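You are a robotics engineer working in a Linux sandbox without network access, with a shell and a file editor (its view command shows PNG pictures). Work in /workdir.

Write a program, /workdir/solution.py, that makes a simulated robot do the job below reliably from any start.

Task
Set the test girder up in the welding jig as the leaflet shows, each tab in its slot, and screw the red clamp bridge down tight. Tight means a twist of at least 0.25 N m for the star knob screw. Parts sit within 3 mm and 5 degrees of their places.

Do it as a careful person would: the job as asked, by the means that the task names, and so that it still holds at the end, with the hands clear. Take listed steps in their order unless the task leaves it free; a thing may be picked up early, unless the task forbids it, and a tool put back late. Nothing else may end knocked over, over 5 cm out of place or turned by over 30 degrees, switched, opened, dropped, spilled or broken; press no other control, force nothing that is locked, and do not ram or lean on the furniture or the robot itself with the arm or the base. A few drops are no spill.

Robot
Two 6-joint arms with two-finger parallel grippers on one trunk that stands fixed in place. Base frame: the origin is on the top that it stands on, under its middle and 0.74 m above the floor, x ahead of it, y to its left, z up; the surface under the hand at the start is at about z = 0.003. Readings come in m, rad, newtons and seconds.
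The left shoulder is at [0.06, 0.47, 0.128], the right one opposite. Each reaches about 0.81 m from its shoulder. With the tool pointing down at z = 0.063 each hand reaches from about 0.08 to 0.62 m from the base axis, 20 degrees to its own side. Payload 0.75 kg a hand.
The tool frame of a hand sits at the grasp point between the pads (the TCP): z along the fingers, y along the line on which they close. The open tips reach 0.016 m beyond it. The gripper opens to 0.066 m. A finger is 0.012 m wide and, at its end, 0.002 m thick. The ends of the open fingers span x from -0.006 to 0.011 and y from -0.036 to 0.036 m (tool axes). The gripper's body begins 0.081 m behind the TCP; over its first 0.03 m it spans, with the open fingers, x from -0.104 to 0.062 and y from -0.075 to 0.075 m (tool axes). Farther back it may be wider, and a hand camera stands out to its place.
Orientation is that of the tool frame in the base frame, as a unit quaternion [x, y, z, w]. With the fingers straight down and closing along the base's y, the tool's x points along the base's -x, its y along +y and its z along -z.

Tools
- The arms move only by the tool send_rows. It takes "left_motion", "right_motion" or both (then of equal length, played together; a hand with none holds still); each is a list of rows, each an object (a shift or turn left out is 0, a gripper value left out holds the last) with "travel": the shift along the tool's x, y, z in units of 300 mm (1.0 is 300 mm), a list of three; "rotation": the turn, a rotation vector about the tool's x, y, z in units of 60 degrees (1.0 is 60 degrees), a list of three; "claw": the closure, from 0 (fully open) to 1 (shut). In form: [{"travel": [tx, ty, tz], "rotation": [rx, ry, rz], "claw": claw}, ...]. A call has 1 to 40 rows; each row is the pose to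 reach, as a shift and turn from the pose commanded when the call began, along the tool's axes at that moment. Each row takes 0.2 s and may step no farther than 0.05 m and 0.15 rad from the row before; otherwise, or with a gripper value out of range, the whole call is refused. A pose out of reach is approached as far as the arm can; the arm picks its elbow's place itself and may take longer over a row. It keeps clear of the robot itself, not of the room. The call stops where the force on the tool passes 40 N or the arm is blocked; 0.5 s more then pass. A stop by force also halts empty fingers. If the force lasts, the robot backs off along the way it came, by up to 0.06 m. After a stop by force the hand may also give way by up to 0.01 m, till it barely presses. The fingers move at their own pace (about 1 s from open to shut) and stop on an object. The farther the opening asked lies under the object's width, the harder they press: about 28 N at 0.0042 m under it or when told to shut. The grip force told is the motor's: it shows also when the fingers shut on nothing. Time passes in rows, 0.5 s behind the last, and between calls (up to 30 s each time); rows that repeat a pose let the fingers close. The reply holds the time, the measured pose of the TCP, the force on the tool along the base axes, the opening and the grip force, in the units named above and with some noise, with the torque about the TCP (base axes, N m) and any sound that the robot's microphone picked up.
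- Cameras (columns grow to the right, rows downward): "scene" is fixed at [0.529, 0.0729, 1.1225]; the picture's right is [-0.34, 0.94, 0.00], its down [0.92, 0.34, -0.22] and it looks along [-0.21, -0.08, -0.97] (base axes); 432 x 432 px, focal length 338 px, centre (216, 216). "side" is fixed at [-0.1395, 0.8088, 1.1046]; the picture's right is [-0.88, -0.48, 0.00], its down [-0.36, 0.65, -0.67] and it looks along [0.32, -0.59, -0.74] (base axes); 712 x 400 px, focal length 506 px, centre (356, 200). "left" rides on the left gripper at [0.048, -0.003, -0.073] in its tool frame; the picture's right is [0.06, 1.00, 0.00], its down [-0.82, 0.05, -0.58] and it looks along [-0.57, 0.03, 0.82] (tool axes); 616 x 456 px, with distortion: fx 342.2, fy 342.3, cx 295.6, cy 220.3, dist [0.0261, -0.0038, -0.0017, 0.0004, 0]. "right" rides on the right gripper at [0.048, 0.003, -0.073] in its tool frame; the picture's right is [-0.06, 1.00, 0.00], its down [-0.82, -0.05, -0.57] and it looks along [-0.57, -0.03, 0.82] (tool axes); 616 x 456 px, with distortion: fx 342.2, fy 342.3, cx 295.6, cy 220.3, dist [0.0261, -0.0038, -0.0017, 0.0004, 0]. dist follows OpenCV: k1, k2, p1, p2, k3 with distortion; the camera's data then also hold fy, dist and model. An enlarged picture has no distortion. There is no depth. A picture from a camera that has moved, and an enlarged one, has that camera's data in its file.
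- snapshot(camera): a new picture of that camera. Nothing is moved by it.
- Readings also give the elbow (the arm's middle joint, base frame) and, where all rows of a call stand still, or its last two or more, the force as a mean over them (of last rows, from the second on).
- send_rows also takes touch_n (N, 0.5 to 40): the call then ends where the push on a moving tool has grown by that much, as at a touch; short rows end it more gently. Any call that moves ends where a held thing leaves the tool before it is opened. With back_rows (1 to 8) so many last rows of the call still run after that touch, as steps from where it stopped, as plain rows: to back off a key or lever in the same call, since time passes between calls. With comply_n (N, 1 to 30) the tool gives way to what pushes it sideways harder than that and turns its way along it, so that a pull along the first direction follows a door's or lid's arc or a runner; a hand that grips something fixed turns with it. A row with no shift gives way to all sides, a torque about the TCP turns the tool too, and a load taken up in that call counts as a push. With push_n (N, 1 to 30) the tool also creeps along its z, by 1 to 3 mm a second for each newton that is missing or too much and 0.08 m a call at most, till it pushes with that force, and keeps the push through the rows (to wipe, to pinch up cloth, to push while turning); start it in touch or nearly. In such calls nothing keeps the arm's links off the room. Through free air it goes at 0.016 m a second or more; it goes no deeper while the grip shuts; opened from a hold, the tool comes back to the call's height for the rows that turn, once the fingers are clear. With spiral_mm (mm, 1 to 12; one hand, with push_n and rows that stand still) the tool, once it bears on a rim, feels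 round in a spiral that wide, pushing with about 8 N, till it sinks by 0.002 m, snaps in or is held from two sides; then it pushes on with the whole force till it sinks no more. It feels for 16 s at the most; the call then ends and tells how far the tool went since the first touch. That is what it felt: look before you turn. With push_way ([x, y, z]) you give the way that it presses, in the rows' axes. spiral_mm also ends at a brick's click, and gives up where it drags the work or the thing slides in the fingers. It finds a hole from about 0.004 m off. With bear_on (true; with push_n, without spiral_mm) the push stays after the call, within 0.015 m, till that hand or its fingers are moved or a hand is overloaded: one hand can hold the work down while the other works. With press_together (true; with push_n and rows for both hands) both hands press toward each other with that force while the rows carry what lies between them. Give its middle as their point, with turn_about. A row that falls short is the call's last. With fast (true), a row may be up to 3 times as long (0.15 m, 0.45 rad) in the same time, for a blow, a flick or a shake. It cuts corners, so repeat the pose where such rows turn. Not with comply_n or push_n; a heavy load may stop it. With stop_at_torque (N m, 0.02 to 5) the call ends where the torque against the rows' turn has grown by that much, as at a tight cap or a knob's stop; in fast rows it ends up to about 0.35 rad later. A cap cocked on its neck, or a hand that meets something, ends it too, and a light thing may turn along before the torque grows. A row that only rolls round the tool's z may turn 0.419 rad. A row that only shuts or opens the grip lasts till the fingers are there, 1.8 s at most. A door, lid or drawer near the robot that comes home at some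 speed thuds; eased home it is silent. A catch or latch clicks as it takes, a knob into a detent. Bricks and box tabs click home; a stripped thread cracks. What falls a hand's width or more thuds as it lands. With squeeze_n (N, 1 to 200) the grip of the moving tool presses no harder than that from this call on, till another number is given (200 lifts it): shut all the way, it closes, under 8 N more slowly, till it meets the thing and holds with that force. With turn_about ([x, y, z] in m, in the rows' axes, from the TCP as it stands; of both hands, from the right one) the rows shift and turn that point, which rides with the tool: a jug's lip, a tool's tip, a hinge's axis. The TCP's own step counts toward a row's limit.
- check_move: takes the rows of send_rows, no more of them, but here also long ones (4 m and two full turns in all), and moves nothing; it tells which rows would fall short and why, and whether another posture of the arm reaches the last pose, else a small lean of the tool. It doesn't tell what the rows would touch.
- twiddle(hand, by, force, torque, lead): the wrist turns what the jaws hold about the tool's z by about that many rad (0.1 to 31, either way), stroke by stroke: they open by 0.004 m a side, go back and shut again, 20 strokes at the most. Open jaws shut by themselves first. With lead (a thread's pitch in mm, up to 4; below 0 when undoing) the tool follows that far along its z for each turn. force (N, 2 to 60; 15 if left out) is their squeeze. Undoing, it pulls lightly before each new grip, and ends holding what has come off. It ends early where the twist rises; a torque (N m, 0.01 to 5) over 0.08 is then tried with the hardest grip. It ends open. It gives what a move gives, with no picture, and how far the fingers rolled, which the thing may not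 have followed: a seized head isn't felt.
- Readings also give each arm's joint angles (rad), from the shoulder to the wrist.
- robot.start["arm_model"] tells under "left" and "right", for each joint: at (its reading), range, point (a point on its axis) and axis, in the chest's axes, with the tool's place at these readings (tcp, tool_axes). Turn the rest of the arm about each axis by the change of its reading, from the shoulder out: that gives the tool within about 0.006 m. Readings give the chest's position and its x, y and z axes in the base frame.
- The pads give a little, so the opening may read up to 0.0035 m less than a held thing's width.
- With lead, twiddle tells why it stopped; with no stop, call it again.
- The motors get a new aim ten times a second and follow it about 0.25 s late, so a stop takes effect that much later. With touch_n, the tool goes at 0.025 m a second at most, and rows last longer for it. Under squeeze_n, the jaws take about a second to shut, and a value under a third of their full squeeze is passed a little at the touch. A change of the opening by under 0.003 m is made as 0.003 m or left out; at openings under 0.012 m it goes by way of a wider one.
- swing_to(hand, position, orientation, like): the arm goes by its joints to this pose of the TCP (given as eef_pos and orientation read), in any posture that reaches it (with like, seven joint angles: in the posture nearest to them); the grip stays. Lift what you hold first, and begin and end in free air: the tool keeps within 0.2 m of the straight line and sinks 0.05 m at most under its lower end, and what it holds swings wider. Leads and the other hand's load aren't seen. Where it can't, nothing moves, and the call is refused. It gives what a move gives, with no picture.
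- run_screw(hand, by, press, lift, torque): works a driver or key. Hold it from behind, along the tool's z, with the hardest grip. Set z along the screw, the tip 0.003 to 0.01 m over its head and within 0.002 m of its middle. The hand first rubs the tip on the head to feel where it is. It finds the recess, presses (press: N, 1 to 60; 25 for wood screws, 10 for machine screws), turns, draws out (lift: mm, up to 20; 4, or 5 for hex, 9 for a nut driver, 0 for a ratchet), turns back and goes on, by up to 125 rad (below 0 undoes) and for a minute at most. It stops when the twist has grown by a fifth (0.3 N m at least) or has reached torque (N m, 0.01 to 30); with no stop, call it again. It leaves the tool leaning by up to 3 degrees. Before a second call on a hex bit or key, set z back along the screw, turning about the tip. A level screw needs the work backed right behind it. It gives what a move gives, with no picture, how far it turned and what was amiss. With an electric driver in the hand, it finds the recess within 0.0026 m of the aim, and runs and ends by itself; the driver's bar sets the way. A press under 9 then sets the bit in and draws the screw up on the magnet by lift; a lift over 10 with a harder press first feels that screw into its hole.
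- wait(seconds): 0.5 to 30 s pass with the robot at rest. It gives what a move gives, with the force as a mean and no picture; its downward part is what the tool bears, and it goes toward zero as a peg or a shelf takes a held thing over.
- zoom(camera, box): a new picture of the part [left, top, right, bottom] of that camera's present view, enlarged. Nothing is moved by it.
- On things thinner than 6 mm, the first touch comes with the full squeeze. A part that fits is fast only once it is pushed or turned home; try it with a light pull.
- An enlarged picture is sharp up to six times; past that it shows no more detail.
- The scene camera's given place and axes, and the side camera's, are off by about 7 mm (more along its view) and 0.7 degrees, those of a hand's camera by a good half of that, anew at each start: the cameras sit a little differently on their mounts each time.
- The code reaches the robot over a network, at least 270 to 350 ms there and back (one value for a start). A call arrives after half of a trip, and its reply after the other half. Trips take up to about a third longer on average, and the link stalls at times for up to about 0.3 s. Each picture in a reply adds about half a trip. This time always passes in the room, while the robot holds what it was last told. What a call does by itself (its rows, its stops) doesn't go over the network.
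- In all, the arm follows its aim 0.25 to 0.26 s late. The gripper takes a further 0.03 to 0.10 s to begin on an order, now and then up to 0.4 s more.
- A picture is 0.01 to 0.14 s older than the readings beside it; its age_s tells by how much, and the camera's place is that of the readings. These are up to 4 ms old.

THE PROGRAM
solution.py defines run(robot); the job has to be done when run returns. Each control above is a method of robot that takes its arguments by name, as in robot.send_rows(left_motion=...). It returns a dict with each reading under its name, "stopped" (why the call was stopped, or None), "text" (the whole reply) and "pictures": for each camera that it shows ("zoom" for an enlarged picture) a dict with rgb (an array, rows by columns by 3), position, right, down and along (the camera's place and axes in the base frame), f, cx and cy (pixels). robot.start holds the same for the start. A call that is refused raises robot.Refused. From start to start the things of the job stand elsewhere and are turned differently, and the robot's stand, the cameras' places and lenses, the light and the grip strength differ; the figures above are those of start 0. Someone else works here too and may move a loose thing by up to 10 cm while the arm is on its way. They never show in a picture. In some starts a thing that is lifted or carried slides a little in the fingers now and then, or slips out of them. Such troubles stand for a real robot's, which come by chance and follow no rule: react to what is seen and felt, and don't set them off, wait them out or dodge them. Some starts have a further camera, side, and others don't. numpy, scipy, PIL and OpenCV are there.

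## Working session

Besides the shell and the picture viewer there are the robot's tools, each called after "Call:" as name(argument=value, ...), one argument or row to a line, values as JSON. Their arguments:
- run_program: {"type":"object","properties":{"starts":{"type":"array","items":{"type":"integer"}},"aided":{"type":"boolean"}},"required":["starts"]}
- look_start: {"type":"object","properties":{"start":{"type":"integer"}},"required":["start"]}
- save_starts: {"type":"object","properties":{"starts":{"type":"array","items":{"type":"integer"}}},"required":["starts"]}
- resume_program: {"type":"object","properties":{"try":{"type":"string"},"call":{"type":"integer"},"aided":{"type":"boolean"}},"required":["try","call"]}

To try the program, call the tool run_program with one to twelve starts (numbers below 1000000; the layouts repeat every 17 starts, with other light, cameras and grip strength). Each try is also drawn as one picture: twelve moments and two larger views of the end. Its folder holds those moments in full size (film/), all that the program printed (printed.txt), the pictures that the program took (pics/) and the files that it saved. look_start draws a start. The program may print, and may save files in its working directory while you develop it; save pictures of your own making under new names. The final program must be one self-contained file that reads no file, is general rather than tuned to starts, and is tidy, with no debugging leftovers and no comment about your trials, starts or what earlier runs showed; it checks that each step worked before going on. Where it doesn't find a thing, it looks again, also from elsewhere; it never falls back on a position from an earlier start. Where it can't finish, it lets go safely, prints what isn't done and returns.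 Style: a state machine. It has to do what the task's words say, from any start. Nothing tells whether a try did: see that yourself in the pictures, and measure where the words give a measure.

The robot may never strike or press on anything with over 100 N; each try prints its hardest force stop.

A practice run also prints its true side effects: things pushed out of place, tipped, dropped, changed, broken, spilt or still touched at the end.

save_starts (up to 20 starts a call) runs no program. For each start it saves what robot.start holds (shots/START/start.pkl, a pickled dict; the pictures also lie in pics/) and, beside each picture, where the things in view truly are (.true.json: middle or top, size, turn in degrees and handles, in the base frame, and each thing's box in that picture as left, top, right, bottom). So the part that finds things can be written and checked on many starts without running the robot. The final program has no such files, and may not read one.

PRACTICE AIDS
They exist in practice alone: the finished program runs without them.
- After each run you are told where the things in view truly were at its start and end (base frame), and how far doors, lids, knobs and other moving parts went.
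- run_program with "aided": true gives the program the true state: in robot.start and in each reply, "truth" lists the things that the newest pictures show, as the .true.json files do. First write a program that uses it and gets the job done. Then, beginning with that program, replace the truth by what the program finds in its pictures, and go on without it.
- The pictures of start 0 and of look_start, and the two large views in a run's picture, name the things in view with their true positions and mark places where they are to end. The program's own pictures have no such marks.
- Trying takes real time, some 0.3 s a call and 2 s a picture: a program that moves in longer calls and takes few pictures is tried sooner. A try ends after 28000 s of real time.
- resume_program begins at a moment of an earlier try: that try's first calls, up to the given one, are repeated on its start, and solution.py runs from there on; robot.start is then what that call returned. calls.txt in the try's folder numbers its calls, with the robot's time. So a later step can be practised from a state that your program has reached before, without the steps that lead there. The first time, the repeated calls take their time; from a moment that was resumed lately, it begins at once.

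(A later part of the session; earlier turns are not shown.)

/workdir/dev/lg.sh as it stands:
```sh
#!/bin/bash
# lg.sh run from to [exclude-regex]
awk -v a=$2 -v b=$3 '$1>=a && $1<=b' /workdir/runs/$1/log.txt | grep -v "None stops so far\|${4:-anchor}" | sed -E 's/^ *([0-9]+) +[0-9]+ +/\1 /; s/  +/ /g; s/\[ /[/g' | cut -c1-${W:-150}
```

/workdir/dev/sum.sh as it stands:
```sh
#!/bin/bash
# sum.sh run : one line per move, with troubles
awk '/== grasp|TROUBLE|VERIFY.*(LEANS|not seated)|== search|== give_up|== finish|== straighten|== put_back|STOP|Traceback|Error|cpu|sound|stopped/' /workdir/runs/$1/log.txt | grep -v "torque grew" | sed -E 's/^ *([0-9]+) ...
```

Call:
run_program(
  starts=[85,86,89,93],
  aided=false,
)

```text
start 85: the program ran to its end; ended at 625 s after 282 calls; force stops 0; side effects: none; picture: runs/023_start85/film.png
truly, at the start (base frame, m): dark bottom flange middle [0.226, 0.335, 0.023], turned -90.0 degrees; bright top flange middle [0.316, 0.335, 0.023], turned -90.0 degrees; long web plate middle [0.385, 0.335, 0.04], turned -90.0 degrees; narrow stiffener middle [0.452, 0.447, 0.037], turned -90.0 degrees; narrow stiffener middle [0.452, 0.402, 0.037], turned -90.0 degrees; narrow stiffener middle [0.452, 0.357, 0.037], turned -90.0 degrees; narrow stiffener middle [0.452, 0.312, 0.037], turned -90.0 degrees; girder end plate middle [0.452, 0.267, 0.037], turned -90.0 degrees; girder end plate middle [0.452, 0.222, 0.037], turned -90.0 degrees; yellow stop disc middle [0.084, -0.136, 0.017], turned 58.0 degrees; yellow stop disc middle [0.586, -0.384, 0.017], turned -176.0 degrees; yellow stop disc middle [0.214, -0.43, 0.017], turned -158.0 degrees; yellow stop disc middle [0.302, -0.494, 0.017], turned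 121.0 degrees; yellow stop disc middle [0.456, -0.096, 0.017], turned 162.0 degrees; yellow stop disc middle [0.58, -0.317, 0.017], turned 161.0 degrees; brass earth stud middle [0.452, -0.249, 0.058], turned -90.0 degrees
truly, at the end (base frame, m): dark bottom flange middle [0.226, 0.335, 0.023], turned -90.0 degrees; bright top flange middle [0.316, 0.335, 0.023], turned -90.0 degrees; long web plate middle [0.385, 0.335, 0.04], turned -90.0 degrees; narrow stiffener middle [0.452, 0.447, 0.037], turned -90.0 degrees; narrow stiffener middle [0.452, 0.402, 0.037], turned -90.0 degrees; narrow stiffener middle [0.452, 0.357, 0.037], turned -90.0 degrees; narrow stiffener middle [0.452, 0.312, 0.037], turned -90.0 degrees; girder end plate middle [0.452, 0.267, 0.037], turned -90.0 degrees; girder end plate middle [0.452, 0.222, 0.037], turned -90.0 degrees; yellow stop disc middle [0.066, -0.015, 0.017], turned 50.0 degrees; yellow stop disc middle [0.328, 0.075, 0.027], turned -84.0 degrees; yellow stop disc middle [0.228, -0.075, 0.027], turned -158.0 degrees; yellow stop disc middle [0.328, -0.075, 0.027], turned -179.0 degrees; yellow stop disc middle [0.278, -0.125, 0.027], turned 177.0 degrees; yellow stop disc middle [0.228, 0.075, 0.027], turned -80.0 degrees; brass earth stud middle [0.452, -0.249, 0.058], turned -90.0 degrees
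Trouble: the right arm stopped: stopped in row 5 (right hand): the held thing left the tool; the commanded pose is now the measured one
Trouble: the stop disc is no longer where it was
Trouble: the left arm stopped: stopped in row 4 (left hand): the held thing left the tool; the commanded pose is now the measured one
calls 282 real 823 s cpu 71 s seated 5

start 86: the program ran to its end; ended at 934 s after 438 calls; force stops 1, the hardest at 40 N; side effects: none; picture: runs/023_start86/film.png
truly, at the start (base frame, m): dark bottom flange middle [0.226, 0.485, 0.023], turned -90.0 degrees; bright top flange middle [0.316, 0.485, 0.023], turned -90.0 degrees; long web plate middle [0.385, 0.485, 0.04], turned -90.0 degrees; narrow stiffener middle [0.452, 0.597, 0.037], turned -90.0 degrees; narrow stiffener middle [0.452, 0.552, 0.037], turned -90.0 degrees; narrow stiffener middle [0.452, 0.507, 0.037], turned -90.0 degrees; narrow stiffener middle [0.452, 0.462, 0.037], turned -90.0 degrees; girder end plate middle [0.452, 0.417, 0.037], turned -90.0 degrees; girder end plate middle [0.452, 0.372, 0.037], turned -90.0 degrees; yellow stop disc middle [0.137, 0.057, 0.017], turned -103.0 degrees; yellow stop disc middle [0.102, -0.268, 0.017], turned 12.0 degrees; yellow stop disc middle [0.202, -0.346, 0.017], turned 136.0 degrees; yellow stop disc middle [0.408, 0.256, 0.017], turned -24.0 degrees; yellow stop disc middle [0.113, -0.178, 0.017], turned 92.0 degrees; yellow stop disc middle [0.171, -0.272, 0.017], turned 100.0 degrees; brass earth stud middle [0.452, -0.099, 0.058], turned -90.0 degrees
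truly, at the end (base frame, m): dark bottom flange middle [0.226, 0.485, 0.023], turned -90.0 degrees; bright top flange middle [0.316, 0.485, 0.023], turned -90.0 degrees; long web plate middle [0.385, 0.485, 0.04], turned -90.0 degrees; narrow stiffener middle [0.452, 0.597, 0.037], turned -90.0 degrees; narrow stiffener middle [0.452, 0.552, 0.037], turned -90.0 degrees; narrow stiffener middle [0.452, 0.507, 0.037], turned -90.0 degrees; narrow stiffener middle [0.452, 0.462, 0.037], turned -90.0 degrees; girder end plate middle [0.452, 0.417, 0.037], turned -90.0 degrees; girder end plate middle [0.452, 0.372, 0.037], turned -90.0 degrees; yellow stop disc middle [0.328, 0.225, 0.027], turned -149.0 degrees; yellow stop disc middle [0.278, 0.025, 0.027], turned -3.0 degrees; yellow stop disc middle [0.328, 0.075, 0.027], turned 14.0 degrees; yellow stop disc middle [0.278, 0.275, 0.027], turned -39.0 degrees; yellow stop disc middle [0.228, 0.225, 0.027], turned 77.0 degrees; yellow stop disc middle [0.228, 0.075, 0.027], turned -35.0 degrees; brass earth stud middle [0.328, 0.025, 0.042], turned -60.0 degrees
Trouble: the left arm stopped: out of reach
Trouble: the left arm stopped: out of reach
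Trouble: the left arm stopped: out of reach
Trouble: the left arm stopped: out of reach
Trouble: the left arm stopped: out of reach
calls 438 real 1237 s cpu 111 s seated 7

start 89: the program ran to its end; ended at 1273 s after 586 calls; force stops 2, the hardest at 40 N; side effects: gd bottom is still touched; picture: runs/023_start89/film.png
truly, at the start (base frame, m): dark bottom flange middle [0.176, 0.185, 0.023], turned -90.0 degrees; bright top flange middle [0.266, 0.185, 0.023], turned -90.0 degrees; long web plate middle [0.335, 0.185, 0.04], turned -90.0 degrees; narrow stiffener middle [0.402, 0.297, 0.037], turned -90.0 degrees; narrow stiffener middle [0.402, 0.252, 0.037], turned -90.0 degrees; narrow stiffener middle [0.402, 0.207, 0.037], turned -90.0 degrees; narrow stiffener middle [0.402, 0.162, 0.037], turned -90.0 degrees; girder end plate middle [0.402, 0.117, 0.037], turned -90.0 degrees; girder end plate middle [0.402, 0.072, 0.037], turned -90.0 degrees; yellow stop disc middle [0.357, -0.074, 0.017], turned -39.0 degrees; yellow stop disc middle [0.5, -0.501, 0.017], turned 94.0 degrees; yellow stop disc middle [0.375, -0.333, 0.017], turned -15.0 degrees; yellow stop disc middle [0.276, -0.328, 0.021], turned 1.0 degrees; yellow stop disc middle [0.576, -0.476, 0.017], turned 173.0 degrees; yellow stop disc middle [0.277, -0.678, 0.017], turned 4.0 degrees; brass earth stud middle [0.402, -0.399, 0.058], turned -90.0 degrees
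truly, at the end (base frame, m): dark bottom flange middle [0.229, -0.118, 0.041], turned -91.0 degrees; bright top flange middle [0.266, 0.185, 0.023], turned -90.0 degrees; long web plate middle [0.335, 0.185, 0.04], turned -90.0 degrees; narrow stiffener middle [0.402, 0.297, 0.037], turned -90.0 degrees; narrow stiffener middle [0.402, 0.252, 0.037], turned -90.0 degrees; narrow stiffener middle [0.402, 0.207, 0.037], turned -90.0 degrees; narrow stiffener middle [0.402, 0.162, 0.037], turned -90.0 degrees; girder end plate middle [0.402, 0.117, 0.037], turned -90.0 degrees; girder end plate middle [0.402, 0.072, 0.037], turned -90.0 degrees; yellow stop disc middle [0.178, -0.225, 0.027], turned -40.0 degrees; yellow stop disc middle [0.278, -0.225, 0.027], turned 140.0 degrees; yellow stop disc middle [0.228, -0.275, 0.027], turned -45.0 degrees; yellow stop disc middle [0.178, -0.075, 0.027], turned 67.0 degrees; yellow stop disc middle [0.278, -0.075, 0.027], turned -127.0 degrees; yellow stop disc middle [0.228, -0.025, 0.027], turned 19.0 degrees; brass earth stud middle [0.278, -0.275, 0.042], turned -58.0 degrees
Trouble: the stop disc can't be set as it is held
Trouble: the bottom flange does not go into its seat
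Trouble: the bottom flange can't be set as it is held
Trouble: the bottom flange does not go into its seat
Trouble: the left arm stopped: stopped in row 3 (left hand): the force on the tool passed its limit at 40 N (the readings are from after the stop); the commanded pose is now the measured one
Trouble: the bottom flange does not go into its seat
Trouble: the left arm stopped: stopped in row 3 (left hand): the force on the tool passed its limit at 40 N (the readings are from after the stop); the commanded pose is now the measured one
calls 586 real 1555 s cpu 126 s seated 7

start 93: the program ran to its end; ended at 752 s after 364 calls; force stops 0; side effects: none; picture: runs/023_start93/film.png
truly, at the start (base frame, m): dark bottom flange middle [0.226, 0.485, 0.023], turned -90.0 degrees; bright top flange middle [0.316, 0.485, 0.023], turned -90.0 degrees; long web plate middle [0.385, 0.485, 0.04], turned -90.0 degrees; narrow stiffener middle [0.452, 0.597, 0.037], turned -90.0 degrees; narrow stiffener middle [0.452, 0.552, 0.037], turned -90.0 degrees; narrow stiffener middle [0.452, 0.507, 0.037], turned -90.0 degrees; narrow stiffener middle [0.452, 0.462, 0.037], turned -90.0 degrees; girder end plate middle [0.452, 0.417, 0.037], turned -90.0 degrees; girder end plate middle [0.452, 0.372, 0.037], turned -90.0 degrees; yellow stop disc middle [0.386, 0.184, 0.017], turned -9.0 degrees; yellow stop disc middle [0.3, -0.175, 0.023], turned -90.0 degrees; yellow stop disc middle [0.086, -0.047, 0.017], turned -140.0 degrees; yellow stop disc middle [0.231, -0.03, 0.015], turned 4.0 degrees; yellow stop disc middle [0.478, 0.012, 0.017], turned 98.0 degrees; yellow stop disc middle [0.154, -0.147, 0.017], turned -2.0 degrees; brass earth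 stud middle [0.452, -0.099, 0.058], turned -90.0 degrees
truly, at the end (base frame, m): dark bottom flange middle [0.226, 0.485, 0.023], turned -90.0 degrees; bright top flange middle [0.316, 0.485, 0.023], turned -90.0 degrees; long web plate middle [0.385, 0.485, 0.04], turned -90.0 degrees; narrow stiffener middle [0.452, 0.597, 0.037], turned -90.0 degrees; narrow stiffener middle [0.452, 0.552, 0.037], turned -90.0 degrees; narrow stiffener middle [0.452, 0.507, 0.037], turned -90.0 degrees; narrow stiffener middle [0.452, 0.462, 0.037], turned -90.0 degrees; girder end plate middle [0.452, 0.417, 0.037], turned -90.0 degrees; girder end plate middle [0.452, 0.372, 0.037], turned -90.0 degrees; yellow stop disc middle [0.278, 0.275, 0.027], turned -38.0 degrees; yellow stop disc middle [0.278, 0.025, 0.027], turned -75.0 degrees; yellow stop disc middle [0.328, 0.225, 0.027], turned -110.0 degrees; yellow stop disc middle [0.228, 0.225, 0.027], turned -74.0 degrees; yellow stop disc middle [0.328, 0.075, 0.027], turned 83.0 degrees; yellow stop disc middle [0.228, 0.075, 0.027], turned -33.0 degrees; brass earth stud middle [0.328, 0.025, 0.042], turned -45.0 degrees
Trouble: the left arm stopped: out of reach
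Trouble: the left arm stopped: out of reach
Trouble: the left arm stopped: out of reach
Trouble: the left arm stopped: out of reach
Trouble: the left arm stopped: out of reach
calls 364 real 913 s cpu 65 s seated 7
```

```bash
cd /workdir; for r in 85 86 89 93; do echo == $r; W=120 dev/sum.sh 023_start$r; done
```

```text
== 85
13 cpu 22 s
56 cpu 10 s
58 R disc [271 -488 27] -> jig [50 -75 0] lean 0/0 c0.2
95 R disc [430 -92 27] -> jig [0 -125 0] lean 0/0 c0.3
127 R disc [184 -423 27] -> jig [-50 -75 0] lean 10/10 c0.4
162 R disc [556 -381 27] -> jig [50 75 0] lean 19/20 c0.4
197 R disc [551 -315 27] -> jig [-50 75 0] lean 10/9 c0.5
236 R disc [57 -128 27] -> jig [0 125 0] lean 30/29 c1.1
246 call send_rows {} stopped in row 5 (R hand): the held thing left the tool; the commanded pose is now the measured on
247 !! TROUBLE the R arm stopped: stopped in row 5 (right hand): the held thing left the tool; the commanded pose is now
248 == search 
253 R disc [56 -130 27] -> jig [0 125 0] lean 30/29 c1.1
256 !! TROUBLE the disc is no longer where it was
262 L disc [87 -53 32] -> jig [0 125 0] lean 43/29 c1.0
276 call send_rows {} stopped in row 4 (L hand): the held thing left the tool; the commanded pose is now the measured on
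277 !! TROUBLE the L arm stopped: stopped in row 4 (left hand): the held thing left the tool; the commanded pose is now 
278 == search 
280 == search 
282 == search 
282 STOP
== 86
13 cpu 21 s
57 cpu 31 s
59 L disc [422 238 27] -> jig [0 125 0] lean 0/0 c0.1
92 L disc [150 41 27] -> jig [50 75 0] lean 20/20 c0.7
124 R disc [214 -362 27] -> jig [50 -75 0] lean 9/10 c1.4
164 call send_rows {'push_n': 7, 'push_way': [-0.18, -0.0, 0.98], 'spiral_mm': 2.5} stopped in row 3 (R hand): the force
175 R disc [183 -288 27] -> jig [-50 -75 0] lean 0/0 c2.0
214 call send_rows {'push_n': 7, 'push_way': [-0.01, 0.0, 1.0], 'spiral_mm': 2.5} stopped in row 3 (R hand): it sank and
225 L disc [126 -194 27] -> jig [-50 75 0] lean 49/50 c5.0
265 cpu 9 s
265 R screw [277 -27 105] -> block [0 -76 103] lean 24/0 c0.4
313 VERIFY screw not seated [-0.4 -0.5 -2.5] [0.5 0.1 -0 ]°
316 R disc [114 -284 27] -> jig [0 -125 0] lean 20/20 c0.6
350 R brass stud [465 -116 80] -> jig [50 -125 0] lean 9/10 c0.3
388 L bottom flange [241 469 22] -> jig [0 0 0] lean 0/0 c0.3
393 !! TROUBLE the L arm stopped: out of reach
396 L bottom flange [241 468 22] -> jig [0 0 0] lean 0/0 c0.3
402 !! TROUBLE the L arm stopped: out of reach
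407 L bottom flange [241 468 22] -> jig [0 0 0] lean 9/10 c0.4
413 !! TROUBLE the L arm stopped: out of reach
418 L bottom flange [241 468 22] -> jig [0 0 0] lean 9/10 c0.4
426 !! TROUBLE the L arm stopped: out of reach
431 L bottom flange [241 469 22] -> jig [0 0 0] lean 10/10 c0.4
438 !! TROUBLE the L arm stopped: out of reach
438 STOP
== 89
13 cpu 20 s
55 cpu 8 s
57 R disc [524 -499 27] -> jig [50 -75 0] lean 0/0 c0.2
98 R disc [398 -333 27] -> jig [0 -125 0] lean 0/0 c0.2
133 R disc [600 -473 27] -> jig [50 75 0] lean 0/0 c0.3
173 R disc [378 -74 27] -> jig [-50 -75 0] lean 0/0 c0.3
205 R disc [303 -678 27] -> jig [0 125 0] lean 9/10 c0.4
239 cpu 17 s
242 R disc [299 -317 23] -> table [430 -31 17] lean 2/38 c6.4
256 !! TROUBLE the disc can't be set as it is held
257 == put_back 
266 VERIFY disc not seated [3.3 1.6 2 ] [0.5 -0.3 -0.2]°
266 cpu 14 s
269 R disc [412 -326 21] -> table [397 -108 17] lean 33/5 c3.3
295 VERIFY disc not seated [6.1 -3.9 -0 ] [5 6.2 10.9]°
297 R disc [400 -116 21] -> jig [-50 75 0] lean 26/29 c0.8
342 R brass stud [427 -399 79] -> jig [50 -125 0] lean 0/0 c0.1
375 L bottom flange [195 184 22] -> jig [0 0 0] lean 29/29 c1.5
411 !! TROUBLE the bottom flange does not go into its seat
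412 == put_back 
436 VERIFY bottom flange not seated [-0.6 -2.3 -0.4] [0 0.1 -0.3]°
438 L bottom flange [195 182 23] -> jig [0 0 0] lean 29/29 c1.5
448 !! TROUBLE the bottom flange can't be set as it is held
449 == put_back 
473 VERIFY bottom flange not seated [0.9 -0.9 -0.1] [0 -0 0.2]°
475 L bottom flange [196 183 23] -> jig [0 0 0] lean 30/29 c2.0
505 !! TROUBLE the bottom flange does not go into its seat
506 == put_back 
508 call send_rows {} stopped in row 3 (L hand): the force on the tool passed its limit at 40 N (the readings are from a
509 !! TROUBLE the L arm stopped: stopped in row 3 (left hand): the force on the tool passed its limit at 40 N (the read
510 == put_back 
542 VERIFY bottom flange not seated [0.8 -1.3 0 ] [0.1 0 0.1]°
544 L bottom flange [196 183 23] -> jig [0 0 0] lean 30/29 c2.0
582 !! TROUBLE the bottom flange does not go into its seat
583 == put_back 
585 call send_rows {} stopped in row 3 (L hand): the force on the tool passed its limit at 40 N (the readings are from a
586 !! TROUBLE the L arm stopped: stopped in row 3 (left hand): the force on the tool passed its limit at 40 N (the read
586 STOP
== 93
13 cpu 18 s
56 L disc [379 196 25] -> jig [0 125 0] lean 1/0 c0.2
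91 R disc [291 -162 33] -> jig [0 -125 0] lean 0/0 c0.4
135 L disc [470 24 27] -> jig [50 -75 0] lean 19/20 c0.4
169 R disc [145 -134 27] -> jig [-50 -75 0] lean 20/20 c0.8
208 R disc [215 -21 20] -> jig [-50 75 0] lean 22/50 c3.5
249 L disc [76 -35 27] -> jig [50 75 0] lean 40/40 c3.6
280 R brass stud [443 -88 80] -> jig [50 -125 0] lean 9/10 c0.3
316 L bottom flange [219 498 22] -> jig [0 0 0] lean 0/0 c0.3
321 !! TROUBLE the L arm stopped: out of reach
326 L bottom flange [219 498 22] -> jig [0 0 0] lean 0/0 c0.3
332 !! TROUBLE the L arm stopped: out of reach
337 L bottom flange [219 497 22] -> jig [0 0 0] lean 9/10 c0.4
343 !! TROUBLE the L arm stopped: out of reach
348 L bottom flange [219 497 22] -> jig [0 0 0] lean 9/10 c0.4
354 !! TROUBLE the L arm stopped: out of reach
359 L bottom flange [219 498 22] -> jig [0 0 0] lean 10/10 c0.4
364 !! TROUBLE the L arm stopped: out of reach
364 STOP
```

```bash
cd /workdir; W=420 dev/lg.sh 023_start93 316 345; sed -n '/^class Chain/,$p' src/a_geom.py; ls runs/023_start93; sed -n 316,323p runs/023_start93/calls.txt | cut -c1-300
```

```text
316 track l top flange True g0 m81 s0.77 a77 st1.6 [1.1 0.1 -1. ] [0.3 -0.2 -0.1]° at [309.5 496.9 22. ] 
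316 track l bottom flange True g0 m186/183 s0.87 a154 st1.4 [-0.1 0.3 -0.9] [0.4 -0.3 -0. ]° at [218.7 497.5 22.1] 
316 == grasp left bottom flange [219. 498. 22.] -> jig [0. 0. 0.] lean 0/0 cost 0.3
317 follow left 1 miss [-0.2 -1.1 -1.2] [-0.2 0.4 -0.1]° at [218. 500. 79.] w65.9 F [0. -2. 5.]
318 claw left 66.0 -> 65.9 moved [-0.2 0.1 -0.2] [0.1 0.1 0. ]°
319 track l bottom flange True g0 m205/197 s0.84 a173 st0.4 [-0. 0.2 0.1] [0. 0.5 0.1]° at [218.7 497.7 22.2] 
320 call send_rows {} None left hand out of reach, approached as far as the arm can: row 10 (row 10: the arm would meet the robot's body; short by 0.004 m and 0.0 rad)
321 sync left OK [-0.1 -0.2 -0.3] [-0.1 0.1 -0. ]°
321 !! TROUBLE the left arm stopped: out of reach
321 == recover 
322 call wait {'seconds': 1} None 
323 claw left 66.0 -> 65.9 moved [0. -0.1 -0. ] [0.1 -0.1 0. ]°
324 follow left 2 miss [-0.3 -0.3 0.5] [-0.1 -0. -0.1]° at [218. 500. 107.] w65.9 F [1. -1. -6.]
324 == choose 
324 == inspect left bottom flange [219. 498. 22.] -> jig [0. 0. 0.] lean 0/0 cost 0.3
325 follow left 1 miss [-0.8 -1. -0.3] [-0. 0. 0.1]° at [221. 458. 172.] w65.9 F [1. 1. -6.]
326 track l top flange True g0 m77 s0.78 a73 st1.3 [0.4 0.2 -0.8] [0.5 -0.7 0.2]° at [309.8 497.1 21.2] 
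326 track l bottom flange True g0 m187/183 s0.87 a153 st0.4 [0. -0.1 -0.3] [0.1 -0.2 -0.1]° at [218.7 497.6 21.9] 
326 == grasp left bottom flange [219. 498. 22.] -> jig [0. 0. 0.] lean 0/0 cost 0.3
327 follow left 1 miss [-1.7 0. -1. ] [0.2 -0. 0.3]° at [217. 501. 79.] w65.9 F [1. -2. 5.]
328 claw left 66.0 -> 65.9 moved [-0.2 0.1 -0.3] [-0. 0. -0.]°
329 track l bottom flange True g0 m204/197 s0.84 a173 st0.3 [0. -0. 0.5] [-0.1 0.3 0.1]° at [218.8 497.5 22.3] 
330 follow left 3 miss [0.9 0.3 2.2] [0.1 0.2 0. ]° at [220. 502. 58.] w65.9 F [-1. 1. 4.]
331 call send_rows {} None left hand out of reach, approached as far as the arm can: row 3 (row 3: the arm would meet the robot's body; short by 0.004 m and 0.0 rad)
332 sync left OK [-0. 0.1 -0. ] [-0. -0.2 -0. ]°
332 !! TROUBLE the left arm stopped: out of reach
332 == recover 
333 call wait {'seconds': 1} None 
334 claw left 66.0 -> 65.9 moved [0.1 -0.1 -0. ] [0. -0. -0.]°
335 follow left 2 miss [0.1 0.1 0.2] [-0.1 -0. -0.3]° at [221. 501. 103.] w65.9 F [1. -2. -6.]
335 == choose 
335 == inspect left bottom flange [219. 498. 22.] -> jig [0. 0. 0.] lean 9/10 cost 0.4
336 follow left 1 miss [0.2 0.7 -0.4] [-0.1 -0.2 0.4]° at [186. 449. 229.] w65.9 F [1. 1. -6.]
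337 track l top flange True g0 m68 s0.66 a74 st0.6 [-0.1 -0.3 0.4] [-0.1 0.2 0.2]° at [309.7 496.8 21.5] 
337 track l bottom flange True g0 m187/183 s0.87 a154 st0.9 [0.6 -0.3 -0.5] [0.3 0.4 0. ]° at [219.4 497.2 21.8] 
337 == grasp left bottom flange [219. 497. 22.] -> jig [0. 0. 0.] lean 9/10 cost 0.4
338 follow left 1 miss [-0.1 0.4 0.5] [0.2 0.2 -0.3]° at [219. 512. 80.] w65.9 F [1. -1. 5.]
339 claw left 66.0 -> 65.9 moved [-0.2 0.1 -0.5] [-0. 0. 0.1]°
340 track l bottom flange True g0 m204/197 s0.81 a176 st0.7 [-0.6 0.4 0.1] [-0.2 -0.7 -0.1]° at [218.7 497.5 21.9] 
341 follow left 3 miss [0.3 -0. 1.9] [-0.1 -0. -0.1]° at [219. 507. 56.] w65.9 F [-1. 2. 5.]
342 call send_rows {} None left hand out of reach, approached as far as the arm can: row 3 (row 3: the arm would meet the robot's body; short by 0.004 m and 0.0 rad)
343 sync left OK [0.5 -0.1 -0.6] [-0. -0. -0.]°
343 !! TROUBLE the left arm stopped: out of reach
343 == recover 
344 call wait {'seconds': 1} None 
345 claw left 66.0 -> 65.9 moved [0. 0. 0.] [0. 0. 0.]°
class Chain:
    """The six joints of one arm: waist, shoulder, elbow, forearm roll, wrist pitch, wrist roll."""

    def __init__(self, model, chest):
        live = [i for i, axis in enumerate(model["axis"]) if any(axis)]
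        points = np.array(model["point"])[live] + chest
        self.live = live
        self.range = np.array(model["range"])[live]
        self.mirror = np.where([1, 0, 0, 1, 0, 1], np.sign(model["axis"][0][2]), 1.0)
        self.shoulder = points[1]
        upper = points[2] - points[1]
        self.upper = norm(upper)
        self.crook = angle(upper, Z) * np.sign(upper @ np.cross(model["axis"][1], Z)) - model["at"][1]
        self.fore = norm(points[4] - points[2])
        self.hand = norm(np.array(model["tcp"]) + chest - points[4])

    def joints(self, reading):
        return np.array(reading)[self.live] * self.mirror

    def frames(self, q):
        """The tool's pose, and a point and the axis of each joint."""
        waist = rot(Z * q[0])
        elbow = self.shoulder + waist @ rot(Y * (q[1] + self.crook)) @ Z * self.upper
        fore = waist @ rot(Y * (q[1] + q[2]))
        wrist = elbow + fore[:, 2] * self.fore
        rolled = fore @ rot(Z * q[3])
        tool = rolled @ rot(Y * q[4]) @ rot(Z * q[5])
        points = np.array([self.shoulder, self.shoulder, elbow, wrist, wrist, wrist])
        axes = np.array([Z, waist[:, 1], waist[:, 1], fore[:, 2], rolled[:, 1], tool[:, 2]])
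        return pose(wrist + tool[:, 2] * self.hand, tool), points, axes

    def forward(self, q):
        return self.frames(q)[0]

    def jacobian(self, q):
        tool, points, axes = self.frames(q)
        return np.vstack([np.cross(axes, tool[:3, 3] - points).T, axes.T])

    def inverse(self, tool, near=None):
        """The joints for a tool pose, elbow up and wrist as in `near`; None where it is out of reach."""
        arm = tool[:3, 3] - tool[:3, 2] * self.hand - self.shoulder
        out, reach = math.hypot(arm[0], arm[1]), norm(arm)
        bend = (reach ** 2 - self.upper ** 2 - self.fore ** 2) / (2 * self.upper * self.fore)
        if abs(bend) >= 1:
            return None
        bend = math.acos(bend)
        lean = math.atan2(out, arm[2]) - math.atan2(self.fore * math.sin(bend), self.upper + self.fore * math.cos(bend))
        waist = math.atan2(arm[1], arm[0])
        w = (rot(Z * waist) @ rot(Y * (lean + bend))).T @ tool[:3, :3]
        pitch = math.atan2(math.hypot(w[0, 2], w[1, 2]), w[2, 2])
        roll, spin = math.atan2(w[1, 2], w[0, 2]), math.atan2(w[2, 1], -w[2, 0])
        arm_joints = [waist, lean - self.crook, bend + self.crook]
        plain = np.array(arm_joints + [roll, pitch, spin])
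        flipped = np.array(arm_joints + [wrap(roll + math.pi), -pitch, wrap(spin + math.pi)])
        if near is None or norm(plain - near) <= norm(flipped - near):
            return plain
        return flipped


def read_pose(reply, hand):
    return pose(reply[hand + "_eef_pos"], Rotation.from_quat(reply[hand + "_orientation"]).as_matrix())
calls.txt
ck
film
film.png
fit
lead.txt
log.txt
pics
printed.txt
solution.py
316 676.9 s snapshot
317 679.1 s send_rows
318 680.1 s send_rows
319 680.4 s snapshot
320 683.6 s send_rows
321 684.6 s swing_to
322 686.4 s wait
323 687.4 s send_rows
```

```bash
cd /workdir; W=190 dev/lg.sh 023_start89 375 412 "anchor\|_seated\|track . stop\|track . top"; python dev/show.py 023_start89 4 400 391:all 392 396 397 402 403 409 410 2>&1 | tail -3
```

```text
375 track l bottom flange True g0 m165/162 s0.83 a142 st1.4 [-0.1 0.2 -1. ] [0.4 0.4 0. ]° at [195.1 184.4 22. ] 
375 == grasp left bottom flange [195. 184. 22.] -> jig [0. 0. 0.] lean 29/29 cost 1.5
376 follow left 1 miss [1.5 -2.3 0.5] [-0.2 -0.3 -0.4]° at [197. 215. 72.] w66.0 F [5. -7. -1.]
377 claw left 66.0 -> 66.0 moved [-0. 0.2 -0.1] [0.1 -0. 0.1]°
378 track l bottom flange True g0 m226/219 s0.78 a199 st0.3 [-0.2 -0.1 -0. ] [0.1 -0.4 -0.1]° at [194.8 184.3 22. ] 
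379 follow left 3 miss [-2.1 0.5 -2.2] [0.5 0.1 0.1]° at [193. 206. 49.] w66.0 F [1. 0. 4.]
380 follow left 3 miss [-0.6 0.3 -0.5] [-0. 0.2 -0.1]° at [194. 206. 50.] w66.0 F [2. -0. 6.]
383 advance left 3 short -0.5 miss [-1.7 1.6 -1.4] [0.3 0.1 0. ]° w66.0 F [0. 1. 4.]
384 claw left 0.0 -> 55.6 moved [-0. -0.5 0.2] [-0.2 -0.1 -0.1]°
385 follow left 1 miss [-1. 2.1 -1.5] [0.3 0.2 -0.5]° at [192. 199. 51.] w55.6 F [2. -1. -12.]
385 == carry 
386 track l bottom flange True g0 m118/114/112/111 s0.70 a116 st1.2 [-0.1 0.6 0.3] [-0.7 0.5 -0.1]° at [192.8 186.1 41.3] 
386 HOLD [0.7 -0.8 -0.6] [-0.3 0.7 0.1]°
387 follow right 1 miss [0.7 -0.9 -0.8] [0.1 0.2 0.1]° at [223. -737. 250.] w41.8 F [0. 1. -8.]
388 follow left 2 miss [-2.9 -0.4 -6.3] [0.8 0.3 -0.2]° at [247. -139. 71.] w55.6 F [-5. 19. -4.]
389 follow right 1 miss [2.3 0.7 -0.6] [-0. -0.7 0. ]° at [371. -245. 139.] w41.8 F [-7. -3. 1.]
390 claw right 66.0 -> 65.8 moved [0.3 0.4 0.1] [0.1 -0.1 -0. ]°
392 track l+r bottom flange True g0 m331/327/324/323 s0.79 a285 st2.4 [-0.8 0.9 -0.5] [0.2 -0.3 0.3]° at [247.4 -153.4 61.7] 
392 GAUGE toes [-2.2 -2.5 28.7] turn [0.5 -0.2 0.1] hold [1.9 1. 1.4] [0.4 0.1 0.1]°
392 == line_up 
393 follow left 3 miss [-0.5 2.4 -7.3] [0.8 0.3 -0.1]° at [249. -134. 55.] w55.6 F [2. -6. -2.]
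394 follow left 3 miss [-0.2 1.8 -7.1] [0.4 0. 0.1]° at [250. -134. 56.] w55.6 F [2. -7. -2.]
395 follow left 3 miss [0.2 0.9 -1.5] [0.4 0.2 -0.2]° at [250. -135. 61.] w55.6 F [0. -2. -3.]
397 track l+r bottom flange True g1 m365/368/365/365 s0.82 a309 st1.0 [0.2 3.3 -0.2] [0.3 0.1 0.2]° at [250.6 -147.6 51.2] 
397 GAUGE toes [1.1 3.2 18.3] turn [0.6 0.3 -0.1] hold [-2. -0.8 -1. ] [0.1 -0.2 -0.1]°
398 follow left 3 miss [-0. 0.5 -0.1] [0.1 -0.1 -0.1]° at [249. -138. 63.] w55.6 F [1. -4. -1.]
400 track l+r bottom flange True g0 m351/347/345/343 s0.79 a298 st2.0 [-0.6 1. -0.1] [0.1 0.1 0. ]° at [248.8 -150.4 52.7] 
400 GAUGE toes [-0.8 0.4 19.7] turn [0.1 -0. -0.2] hold [0.1 0.1 0.2] [-0. -0. -0.]°
400 == insert 
405 advance left 5 short 1.9 miss [0.8 -0.9 1.9] [-0.1 -0.2 -0.1]° w55.6 F [2. -4. 7.]
407 track l+r bottom flange True g0 m295/291/290/288 s0.77 a257 st2.0 [-0.6 1.2 0.1] [-0.1 0.1 0. ]° at [250.6 -151.7 35.4] 
407 GAUGE toes [1. -0.9 2.4] turn [-0.3 -0.2 -0.1] hold [-0.2 0.3 -0.6] [0. 0.3 -0.1]°
408 follow left 1 miss [-0.4 1.4 -7.1] [0.7 0.4 0.1]° at [250. -138. 56.] w55.6 F [1. -1. -12.]
409 follow left 1 miss [0.1 -0.5 -3.3] [0.4 -0.2 -0.1]° at [250. -140. 60.] w55.6 F [0. -1. -11.]
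411 track l+r bottom flange True g0 m330/326/324/322 s0.77 a285 st1.1 [-0.3 0.8 -0. ] [0.2 -0.1 -0.1]° at [250.8 -151.9 51.5] 
411 GAUGE toes [1.3 -1.1 18.5] turn [0.1 -0.6 -0.3] hold [0.7 -0.1 -0.6] [0.1 -0.1 0.2]°
411 !! TROUBLE the bottom flange does not go into its seat
411 == recover 
412 call wait {'seconds': 1} None 
412 == put_back 
    d,v=view_of(run,fs[-1]); B=d['bodies']; sc=3
                    ~~^^^^
IndexError: list index out of range
```

```bash
cd /workdir; cat dev/why.py; ls runs/023_start89/ck | sed -n '/^03[78]/,$p' | tr '\n' ' '; W=190 dev/lg.sh 023_start89 438 586 "anchor\|_seated\|track\|claw\|== [lcbi]" | cut -c1-130
```

```text
from plan_test import *
import collections
def why(site):
    cnt=collections.Counter()
    for hold,opts in site.options.items():
        for s in opts:
            last=[]
            def tr(f,e,a):
                if f.f_code.co_name in('vet','way_out','arm_fits'):
                    def loc(f,e,a):
                        if e=='return' and not a and a!=0.0 or (e=='return' and a is False): last.append('%s:%d%s'%(f.f_code.co_name,f.f_lineno,'(b%d)'%(f.f_locals['back']*1000) if 'back' in f.f_locals else '(noik)' if f.f_locals.get('q',1) is None else ''))
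                        return loc
                    return loc
            sys.settrace(tr); r=s.vet(site.body,site.obstacles,site.slack); sys.settrace(None)
            cnt[(hold[0].hand[0],hold[0] and site_kind.grips.index(hold[1]),'OK' if r is not None else ' '.join(last[-3:]))]+=1
    by=collections.defaultdict(list)
    for (h,g,r),c in cnt.items(): by[h,r].append(g)
    for k,v in sorted(by.items()): print('   ',k,v)
n=int(sys.argv[1]); arms,w=setup(n); P=Planner(w,arms)
w.parts=[p for p in w.parts if p.spot[0]>-0.03]
for it in range(40):
    seats=w.open_seats()
    if not seats: break
    parts=[p for p in w.parts if p.kind is seats[0].kind and not p.seat]
    if not parts:
        p=Part(seats[0].kind,seats[0].pose,None); p.seat=seats[0]; w.parts.append(p); continue
    m=P.next_move(seats)
    if not m or m.cost>float(sys.argv[2]):
        p=m.part if m else parts[0]; site_kind=p.kind; print(p.name,p.spot*1000,seats[0].local[:3,3]*1000, 'yaw',np.degrees(math.atan2(p.pose[1,0],p.pose[0,0])).round()); print(' start'); why(P.site(p)); print(' end'); why(P.site(p,seats[0])); break
    m.part.pose=m.seat.pose; m.part.seat=m.seat if m.seat in seats else None
0371_verify.pkl 0373_choose.pkl 0373_inspect.pkl 0375_grasp.pkl 0385_carry.pkl 0392_line_up.pkl 0400_insert.pkl 0411_recover.pkl 0412_put_back.pkl 0417_line_up.pkl 0425_insert.pkl 0431_release.pkl 0434_verify.pkl 0436_choose.pkl 0436_inspect.pkl 0438_grasp.pkl 0447_carry.pkl 0448_recover.pkl 0449_put_back.pkl 0452_line_up.pkl 0462_insert.pkl 0468_release.pkl 0471_verify.pkl 0473_choose.pkl 0473_inspect.pkl 0475_grasp.pkl 0485_carry.pkl 0491_line_up.pkl 0495_insert.pkl 0505_recover.pkl 0506_put_back.pkl 0509_recover.pkl 0510_put_back.pkl 0516_line_up.pkl 0531_insert.pkl 0537_release.pkl 0540_verify.pkl 0542_choose.pkl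 0542_inspect.pkl 0544_grasp.pkl 0554_carry.pkl 0560_line_up.pkl 0572_insert.pkl 0582_recover.pkl 0583_put_back.pkl 0586_recover.pkl 438 == grasp left bottom flange [195. 182. 23.] -> jig [0. 0. 0.] lean 29/29 cost 1.5
439 follow left 1 miss [-1.7 -0.6 -0.1] [0. 0.3 0.1]° at [194. 214. 73.] w65.7 F [4. -7. -0.]
442 follow left 3 miss [-0.8 -0.2 0. ] [-0.3 -0.1 0.1]° at [194. 203. 51.] w65.7 F [0. 0. 4.]
445 advance left 3 short -0.2 miss [-2.6 3.1 -2. ] [0.4 0.6 -0.2]° w65.7 F [-4. 5. 3.]
447 follow left 1 miss [-0.7 1.6 -3. ] [0.7 0.1 -0.7]° at [192. 197. 48.] w55.6 F [-1. -2. -13.]
448 HOLD [1. -0.2 0.3] [0.1 1.2 0.1]°
448 !! TROUBLE the bottom flange can't be set as it is held
448 == recover 
449 call wait {'seconds': 1} None 
449 == put_back 
450 follow left 1 miss [1.3 0.4 0.8] [-0. 0.2 0.2]° at [196. 199. 58.] w55.6 F [4. -4. -10.]
452 GAUGE toes [1.6 0.3 27.2] turn [-0.1 -0. 0.3] hold [0.6 0. -0.2] [0.1 0. 0.1]°
453 follow left 3 miss [-0.5 1.7 -2. ] [0.4 0.1 0.3]° at [194. 201. 49.] w55.6 F [2. 0. 1.]
454 follow left 3 miss [-0.4 0.8 -0.9] [0.5 0.1 -0.1]° at [194. 200. 50.] w55.6 F [0. -0. 2.]
455 follow left 3 miss [-0.7 0.8 -1.2] [0. 0. -0.1]° at [194. 200. 50.] w55.6 F [-0. -0. 1.]
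457 GAUGE toes [-1.1 1.1 17.5] turn [0.2 0.2 -0. ] hold [-0.6 0.2 0.3] [0.1 -0.1 -0.1]°
458 follow left 3 miss [-0.3 0. -0.6] [0. 0.2 -0.3]° at [195. 199. 51.] w55.6 F [0. -0. 1.]
459 follow left 3 miss [0.7 0.7 -1.2] [0.3 0.1 0.2]° at [196. 200. 51.] w55.6 F [2. -0. 1.]
460 follow left 3 miss [-0.4 0.3 -1.7] [0.1 0.1 0.2]° at [195. 200. 50.] w55.6 F [-1. 1. 1.]
462 GAUGE toes [-0.5 0.4 18.5] turn [0.1 0.1 0. ] hold [-0. -0. -0.1] [-0.2 -0. 0.1]°
466 advance left 4 short -0.0 miss [0.4 -1. -0. ] [-0.3 -0. 0.1]° w55.6 F [-1. 2. 5.]
468 GAUGE toes [0.8 -1.3 -0.1] turn [0. 0. 0.3] hold [-0.1 -0.2 0.4] [-0.1 -0.5 -0.3]°
468 == release 
471 follow left 2 miss [0.9 -0.2 4.2] [-0.3 -0.4 -0.1]° at [196. 220. 75.] w65.7 F [0. -2. -8.]
471 == verify 
473 VERIFY bottom flange not seated [0.9 -0.9 -0.1] [0. -0. 0.2]°
474 follow left 1 miss [-1.4 -2.6 -0.4] [-0.9 0.3 0.1]° at [234. 244. 157.] w65.7 F [-4. 4. -3.]
475 == grasp left bottom flange [196. 183. 23.] -> jig [0. 0. 0.] lean 30/29 cost 2.0
476 follow left 1 miss [0.4 0.2 1.1] [0.1 -0.3 -0.3]° at [197. 210. 78.] w65.7 F [7. -7. -1.]
479 follow left 3 miss [0.1 -0.8 0.8] [-0.2 -0.1 0.1]° at [196. 197. 56.] w65.7 F [1. -1. 5.]
482 advance left 3 short -1.2 miss [-2.3 2. -2.5] [0.6 0.2 0.3]° w65.7 F [-2. 6. 3.]
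484 follow left 1 miss [-2.3 1.9 -5.2] [0.9 0.1 -0.8]° at [192. 190. 51.] w55.6 F [1. -1. -14.]
485 follow left 1 miss [-0.4 -0.1 -1.3] [0.2 0.6 0.1]° at [194. 188. 55.] w55.6 F [2. -2. -11.]
486 HOLD [-1. 0.1 -0.3] [-0.2 -0.7 -0.4]°
487 follow right 1 miss [-0.8 2.2 -0. ] [0.1 -0.1 0.1]° at [221. -734. 251.] w65.8 F [5. -10. 5.]
488 follow left 2 miss [1.3 1.6 -4.8] [0.5 0.2 0. ]° at [250. -144. 76.] w55.6 F [-6. 20. -6.]
489 follow right 1 miss [0. -0.1 -1. ] [-0.4 0.1 -0.2]° at [419. -287. 169.] w65.8 F [-10. -2. -2.]
491 GAUGE toes [0.7 1.1 30.1] turn [0.6 0.1 -0.1] hold [-0.3 0.1 0.6] [0. 0.1 0.2]°
492 follow left 3 miss [-2.3 0.3 -2.2] [0.5 0. -0. ]° at [247. -144. 64.] w55.6 F [0. -3. 0.]
493 follow left 3 miss [-0.4 0.3 -0.9] [0.3 0.2 0.1]° at [249. -144. 65.] w55.6 F [-1. 2. -1.]
495 GAUGE toes [-0.5 1. 19.1] turn [0.3 0.3 0.2] hold [0.6 0.2 -0.4] [0. -0. -0.2]°
498 advance left 3 short 2.7 miss [-0.1 -0.8 2.7] [-0.3 0.2 0.1]° w55.6 F [2. -5. 10.]
500 GAUGE toes [-0.2 -1. 2.9] turn [-0.3 0.1 0. ] hold [0.3 -0.2 -0.2] [-0. -0. 0.1]°
501 follow left 1 miss [-0.6 0.4 -8. ] [0.9 0.3 -0.2]° at [248. -146. 59.] w55.6 F [0. -2. -12.]
502 follow left 1 miss [-0. 0.5 -4.1] [0.5 0.1 0. ]° at [249. -146. 63.] w55.6 F [5. -17. -8.]
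503 follow left 1 miss [-0.2 1.1 -4.1] [0.3 0.1 0.2]° at [249. -145. 63.] w55.6 F [6. -16. -8.]
505 GAUGE toes [-0.2 0.7 17.3] turn [0. 0. -0.] hold [-0.1 0. -0.4] [-0.1 0.1 0.3]°
505 !! TROUBLE the bottom flange does not go into its seat
505 == recover 
506 call wait {'seconds': 1} None 
506 == put_back 
507 follow left 1 miss [-1.2 1.2 -4.4] [0.5 0.1 -0.5]° at [247. -144. 80.] w55.6 F [0. -2. -11.]
508 call send_rows {} stopped in row 3 (left hand): the force on the tool passed its limit at 40 N (the readings are from after th
509 sync left OK [-0.4 -0.8 -2.2] [0.1 0.1 -0. ]°
509 !! TROUBLE the left arm stopped: stopped in row 3 (left hand): the force on the tool passed its limit at 40 N (the readings ar
509 == recover 
510 == put_back 
511 follow left 1 miss [1. 1.8 -1.3] [0.3 -0.2 0.2]° at [251. -110. 74.] w55.6 F [2. -2. -11.]
512 follow left 1 miss [0.1 -0.1 -1.2] [0.1 0.2 0. ]° at [251. -110. 93.] w55.6 F [1. -2. -12.]
513 follow left 2 miss [0.7 2.5 1.7] [-0.2 -0.4 -0.1]° at [196. 192. 62.] w55.6 F [5. -9. -6.]
514 follow right 1 miss [2.1 1.1 -0.4] [-0. 0. -0.2]° at [278. 55. 131.] w65.8 F [-8. -13. -1.]
516 GAUGE toes [0.7 3.7 23. ] turn [0.6 -0.6 -0.1] hold [2.3 -0.1 3.1] [-0.3 0.7 0. ]°
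517 follow left 3 miss [1.1 -1.9 -0.7] [0.3 0.1 0.2]° at [196. 187. 59.] w55.6 F [1. 0. 1.]
518 follow left 3 miss [-0.2 -0.3 -1.4] [0.1 -0.1 -0.3]° at [195. 189. 58.] w55.6 F [0. -1. 1.]
519 follow left 3 miss [0.7 0.6 -0.5] [0. -0.2 0.3]° at [196. 190. 59.] w55.6 F [1. 2. -0.]
521 GAUGE toes [0.7 -0. 19.2] turn [0.1 -0.1 0.3] hold [-0.5 0.1 0.3] [0.1 0.1 -0. ]°
522 follow left 3 miss [-0.3 -0.3 -0.2] [0. 0. -0.1]° at [195. 190. 59.] w55.6 F [0. -0. 1.]
523 follow left 3 miss [-0.7 0.3 -0.4] [0.2 -0. 0.1]° at [194. 190. 59.] w55.6 F [0. 0. 2.]
524 follow left 3 miss [-0.2 1. -0.8] [0.2 -0.4 -0.2]° at [195. 191. 59.] w55.6 F [1. -0. 1.]
526 GAUGE toes [0.1 1.2 19.3] turn [0.2 -0.4 -0.1] hold [-0.1 0.2 0.1] [-0.1 -0.1 -0. ]°
527 follow left 3 miss [-0.9 0.2 0.1] [0.2 -0. -0.1]° at [194. 190. 60.] w55.6 F [0. -1. 1.]
528 follow left 3 miss [-0.9 -0.4 -0.9] [-0. -0. -0.1]° at [194. 190. 59.] w55.6 F [-0. -2. 1.]
529 follow left 3 miss [0.9 -0.4 0.4] [0.1 0.1 -0.1]° at [196. 190. 60.] w55.6 F [1. -0. 1.]
531 GAUGE toes [0.7 -0.3 20.2] turn [0.2 0.1 -0. ] hold [0.3 -0.2 0.1] [-0. 0.1 0. ]°
535 advance left 4 short -0.5 miss [1.1 -0.6 -0.5] [-0.5 0. 0.3]° w55.6 F [1. 4. 12.]
537 GAUGE toes [1.5 -1. 0. ] turn [0. 0. 0.3] hold [-0.4 -0.1 -0.3] [0.2 0.6 0. ]°
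537 == release 
540 follow left 2 miss [1. -1.2 1.9] [-0.7 -0.3 -0.1]° at [197. 211. 80.] w65.5 F [1. -2. -7.]
540 == verify 
542 VERIFY bottom flange not seated [0.8 -1.3 0. ] [0.1 0. 0.1]°
543 follow left 1 miss [-0.4 0.2 0.3] [0. -0.4 -0.1]° at [235. 247. 158.] w65.5 F [-6. 5. -4.]
544 == grasp left bottom flange [196. 183. 23.] -> jig [0. 0. 0.] lean 30/29 cost 2.0
545 follow left 1 miss [-0.4 -0.3 2.3] [-0.4 0.4 0.7]° at [195. 209. 79.] w65.5 F [6. -6. -2.]
548 follow left 3 miss [0.2 -0.5 -0.1] [-0.2 -0.1 -0.1]° at [196. 196. 55.] w65.5 F [1. -0. 4.]
551 advance left 3 short -0.3 miss [-1. 2.1 -1.5] [0.4 -0. 0.2]° w65.5 F [-1. 4. 4.]
553 follow left 1 miss [-3. 2.2 -4.8] [0.8 0.2 -0.7]° at [192. 190. 51.] w55.6 F [-0. -2. -13.]
554 follow left 1 miss [0.6 0.3 -0.8] [0.3 0.3 0.4]° at [196. 189. 55.] w55.6 F [-1. -1. -14.]
555 HOLD [-0.6 0.5 -0.1] [-0.1 -0.6 0.2]°
556 follow right 1 miss [-1.9 2.1 -0.6] [-0.1 -0.2 0.2]° at [220. -734. 250.] w65.8 F [6. -9. 4.]
557 follow left 2 miss [1.9 3.1 -3.7] [0.4 -0.3 -0.3]° at [252. -142. 79.] w55.6 F [-6. 20. -6.]
558 follow right 2 miss [2.3 -1.7 3.5] [-0.3 -0.2 -0. ]° at [398. -201. 144.] w65.8 F [-11. -6. -1.]
560 GAUGE toes [2.1 2.7 32.2] turn [0.5 -0.3 -0.2] hold [-0.5 -0.4 0.9] [0. 0.2 0. ]°
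561 follow left 3 miss [0.3 0.6 -4.7] [0.7 0.3 0.2]° at [250. -143. 62.] w55.6 F [-1. 4. -1.]
562 follow left 3 miss [0.4 0.7 -3.8] [0.4 0.1 0. ]° at [250. -143. 63.] w55.6 F [0. -4. -1.]
563 follow left 3 miss [0.9 1.4 -5.1] [0.4 0.4 -0.2]° at [250. -142. 62.] w55.6 F [-1. 2. -1.]
565 GAUGE toes [1.2 2.5 15.1] turn [0.4 0.3 -0.1] hold [0.7 0.2 -1. ] [-0. -0. -0.1]°
566 follow left 3 miss [-1.5 0.1 -0.2] [0.2 -0.1 0.2]° at [248. -145. 66.] w55.6 F [0. -1. -1.]
567 follow left 3 miss [-0.8 0.5 -1.9] [0.3 -0.2 0. ]° at [248. -144. 64.] w55.6 F [-0. 2. -1.]
569 GAUGE toes [-1.7 0.1 18.3] turn [0.3 0.3 -0.1] hold [-0.3 -0.7 -0.1] [0.4 -0. -0.1]°
570 follow left 3 miss [0.6 -0.2 -1.9] [-0. -0.1 0.1]° at [250. -145. 64.] w55.6 F [0. -2. -1.]
572 GAUGE toes [1.4 0.3 17.7] turn [0.2 -0.3 0.1] hold [0.5 0.9 0.3] [-0.2 0.2 0.1]°
575 advance left 3 short 2.4 miss [-0.3 -0.5 2.4] [-0.1 0. -0.1]° w55.6 F [-1. 5. 7.]
577 GAUGE toes [-0.4 -0.9 2.8] turn [-0.3 -0.1 -0.1] hold [-0.4 0. -0.2] [-0.1 -0.1 0. ]°
578 follow left 1 miss [-0.7 1. -5. ] [0.7 0.3 -0.2]° at [248. -144. 62.] w55.6 F [2. -3. -11.]
579 follow left 1 miss [-0.5 2. -5.8] [0.6 0.3 0.1]° at [248. -143. 61.] w55.6 F [4. -11. -9.]
580 follow left 1 miss [1.1 -0. -2.5] [0.1 -0.4 0.1]° at [250. -145. 64.] w55.6 F [3. -7. -9.]
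582 GAUGE toes [1.2 -0.5 18.5] turn [-0.1 -0.9 -0.1] hold [-0. -0.1 -0.2] [-0.3 0. 0.3]°
582 !! TROUBLE the bottom flange does not go into its seat
582 == recover 
583 == put_back 
584 follow left 1 miss [-0.4 0.9 -3.7] [0.5 0.1 0.2]° at [250. -145. 83.] w55.6 F [2. -3. -11.]
585 call send_rows {} stopped in row 3 (left hand): the force on the tool passed its limit at 40 N (the readings are from after th
586 sync left OK [-1. -1.1 -1.4] [0.1 0. -0.2]°
586 !! TROUBLE the left arm stopped: stopped in row 3 (left hand): the force on the tool passed its limit at 40 N (the readings ar
586 == recover 
586 STOP
```

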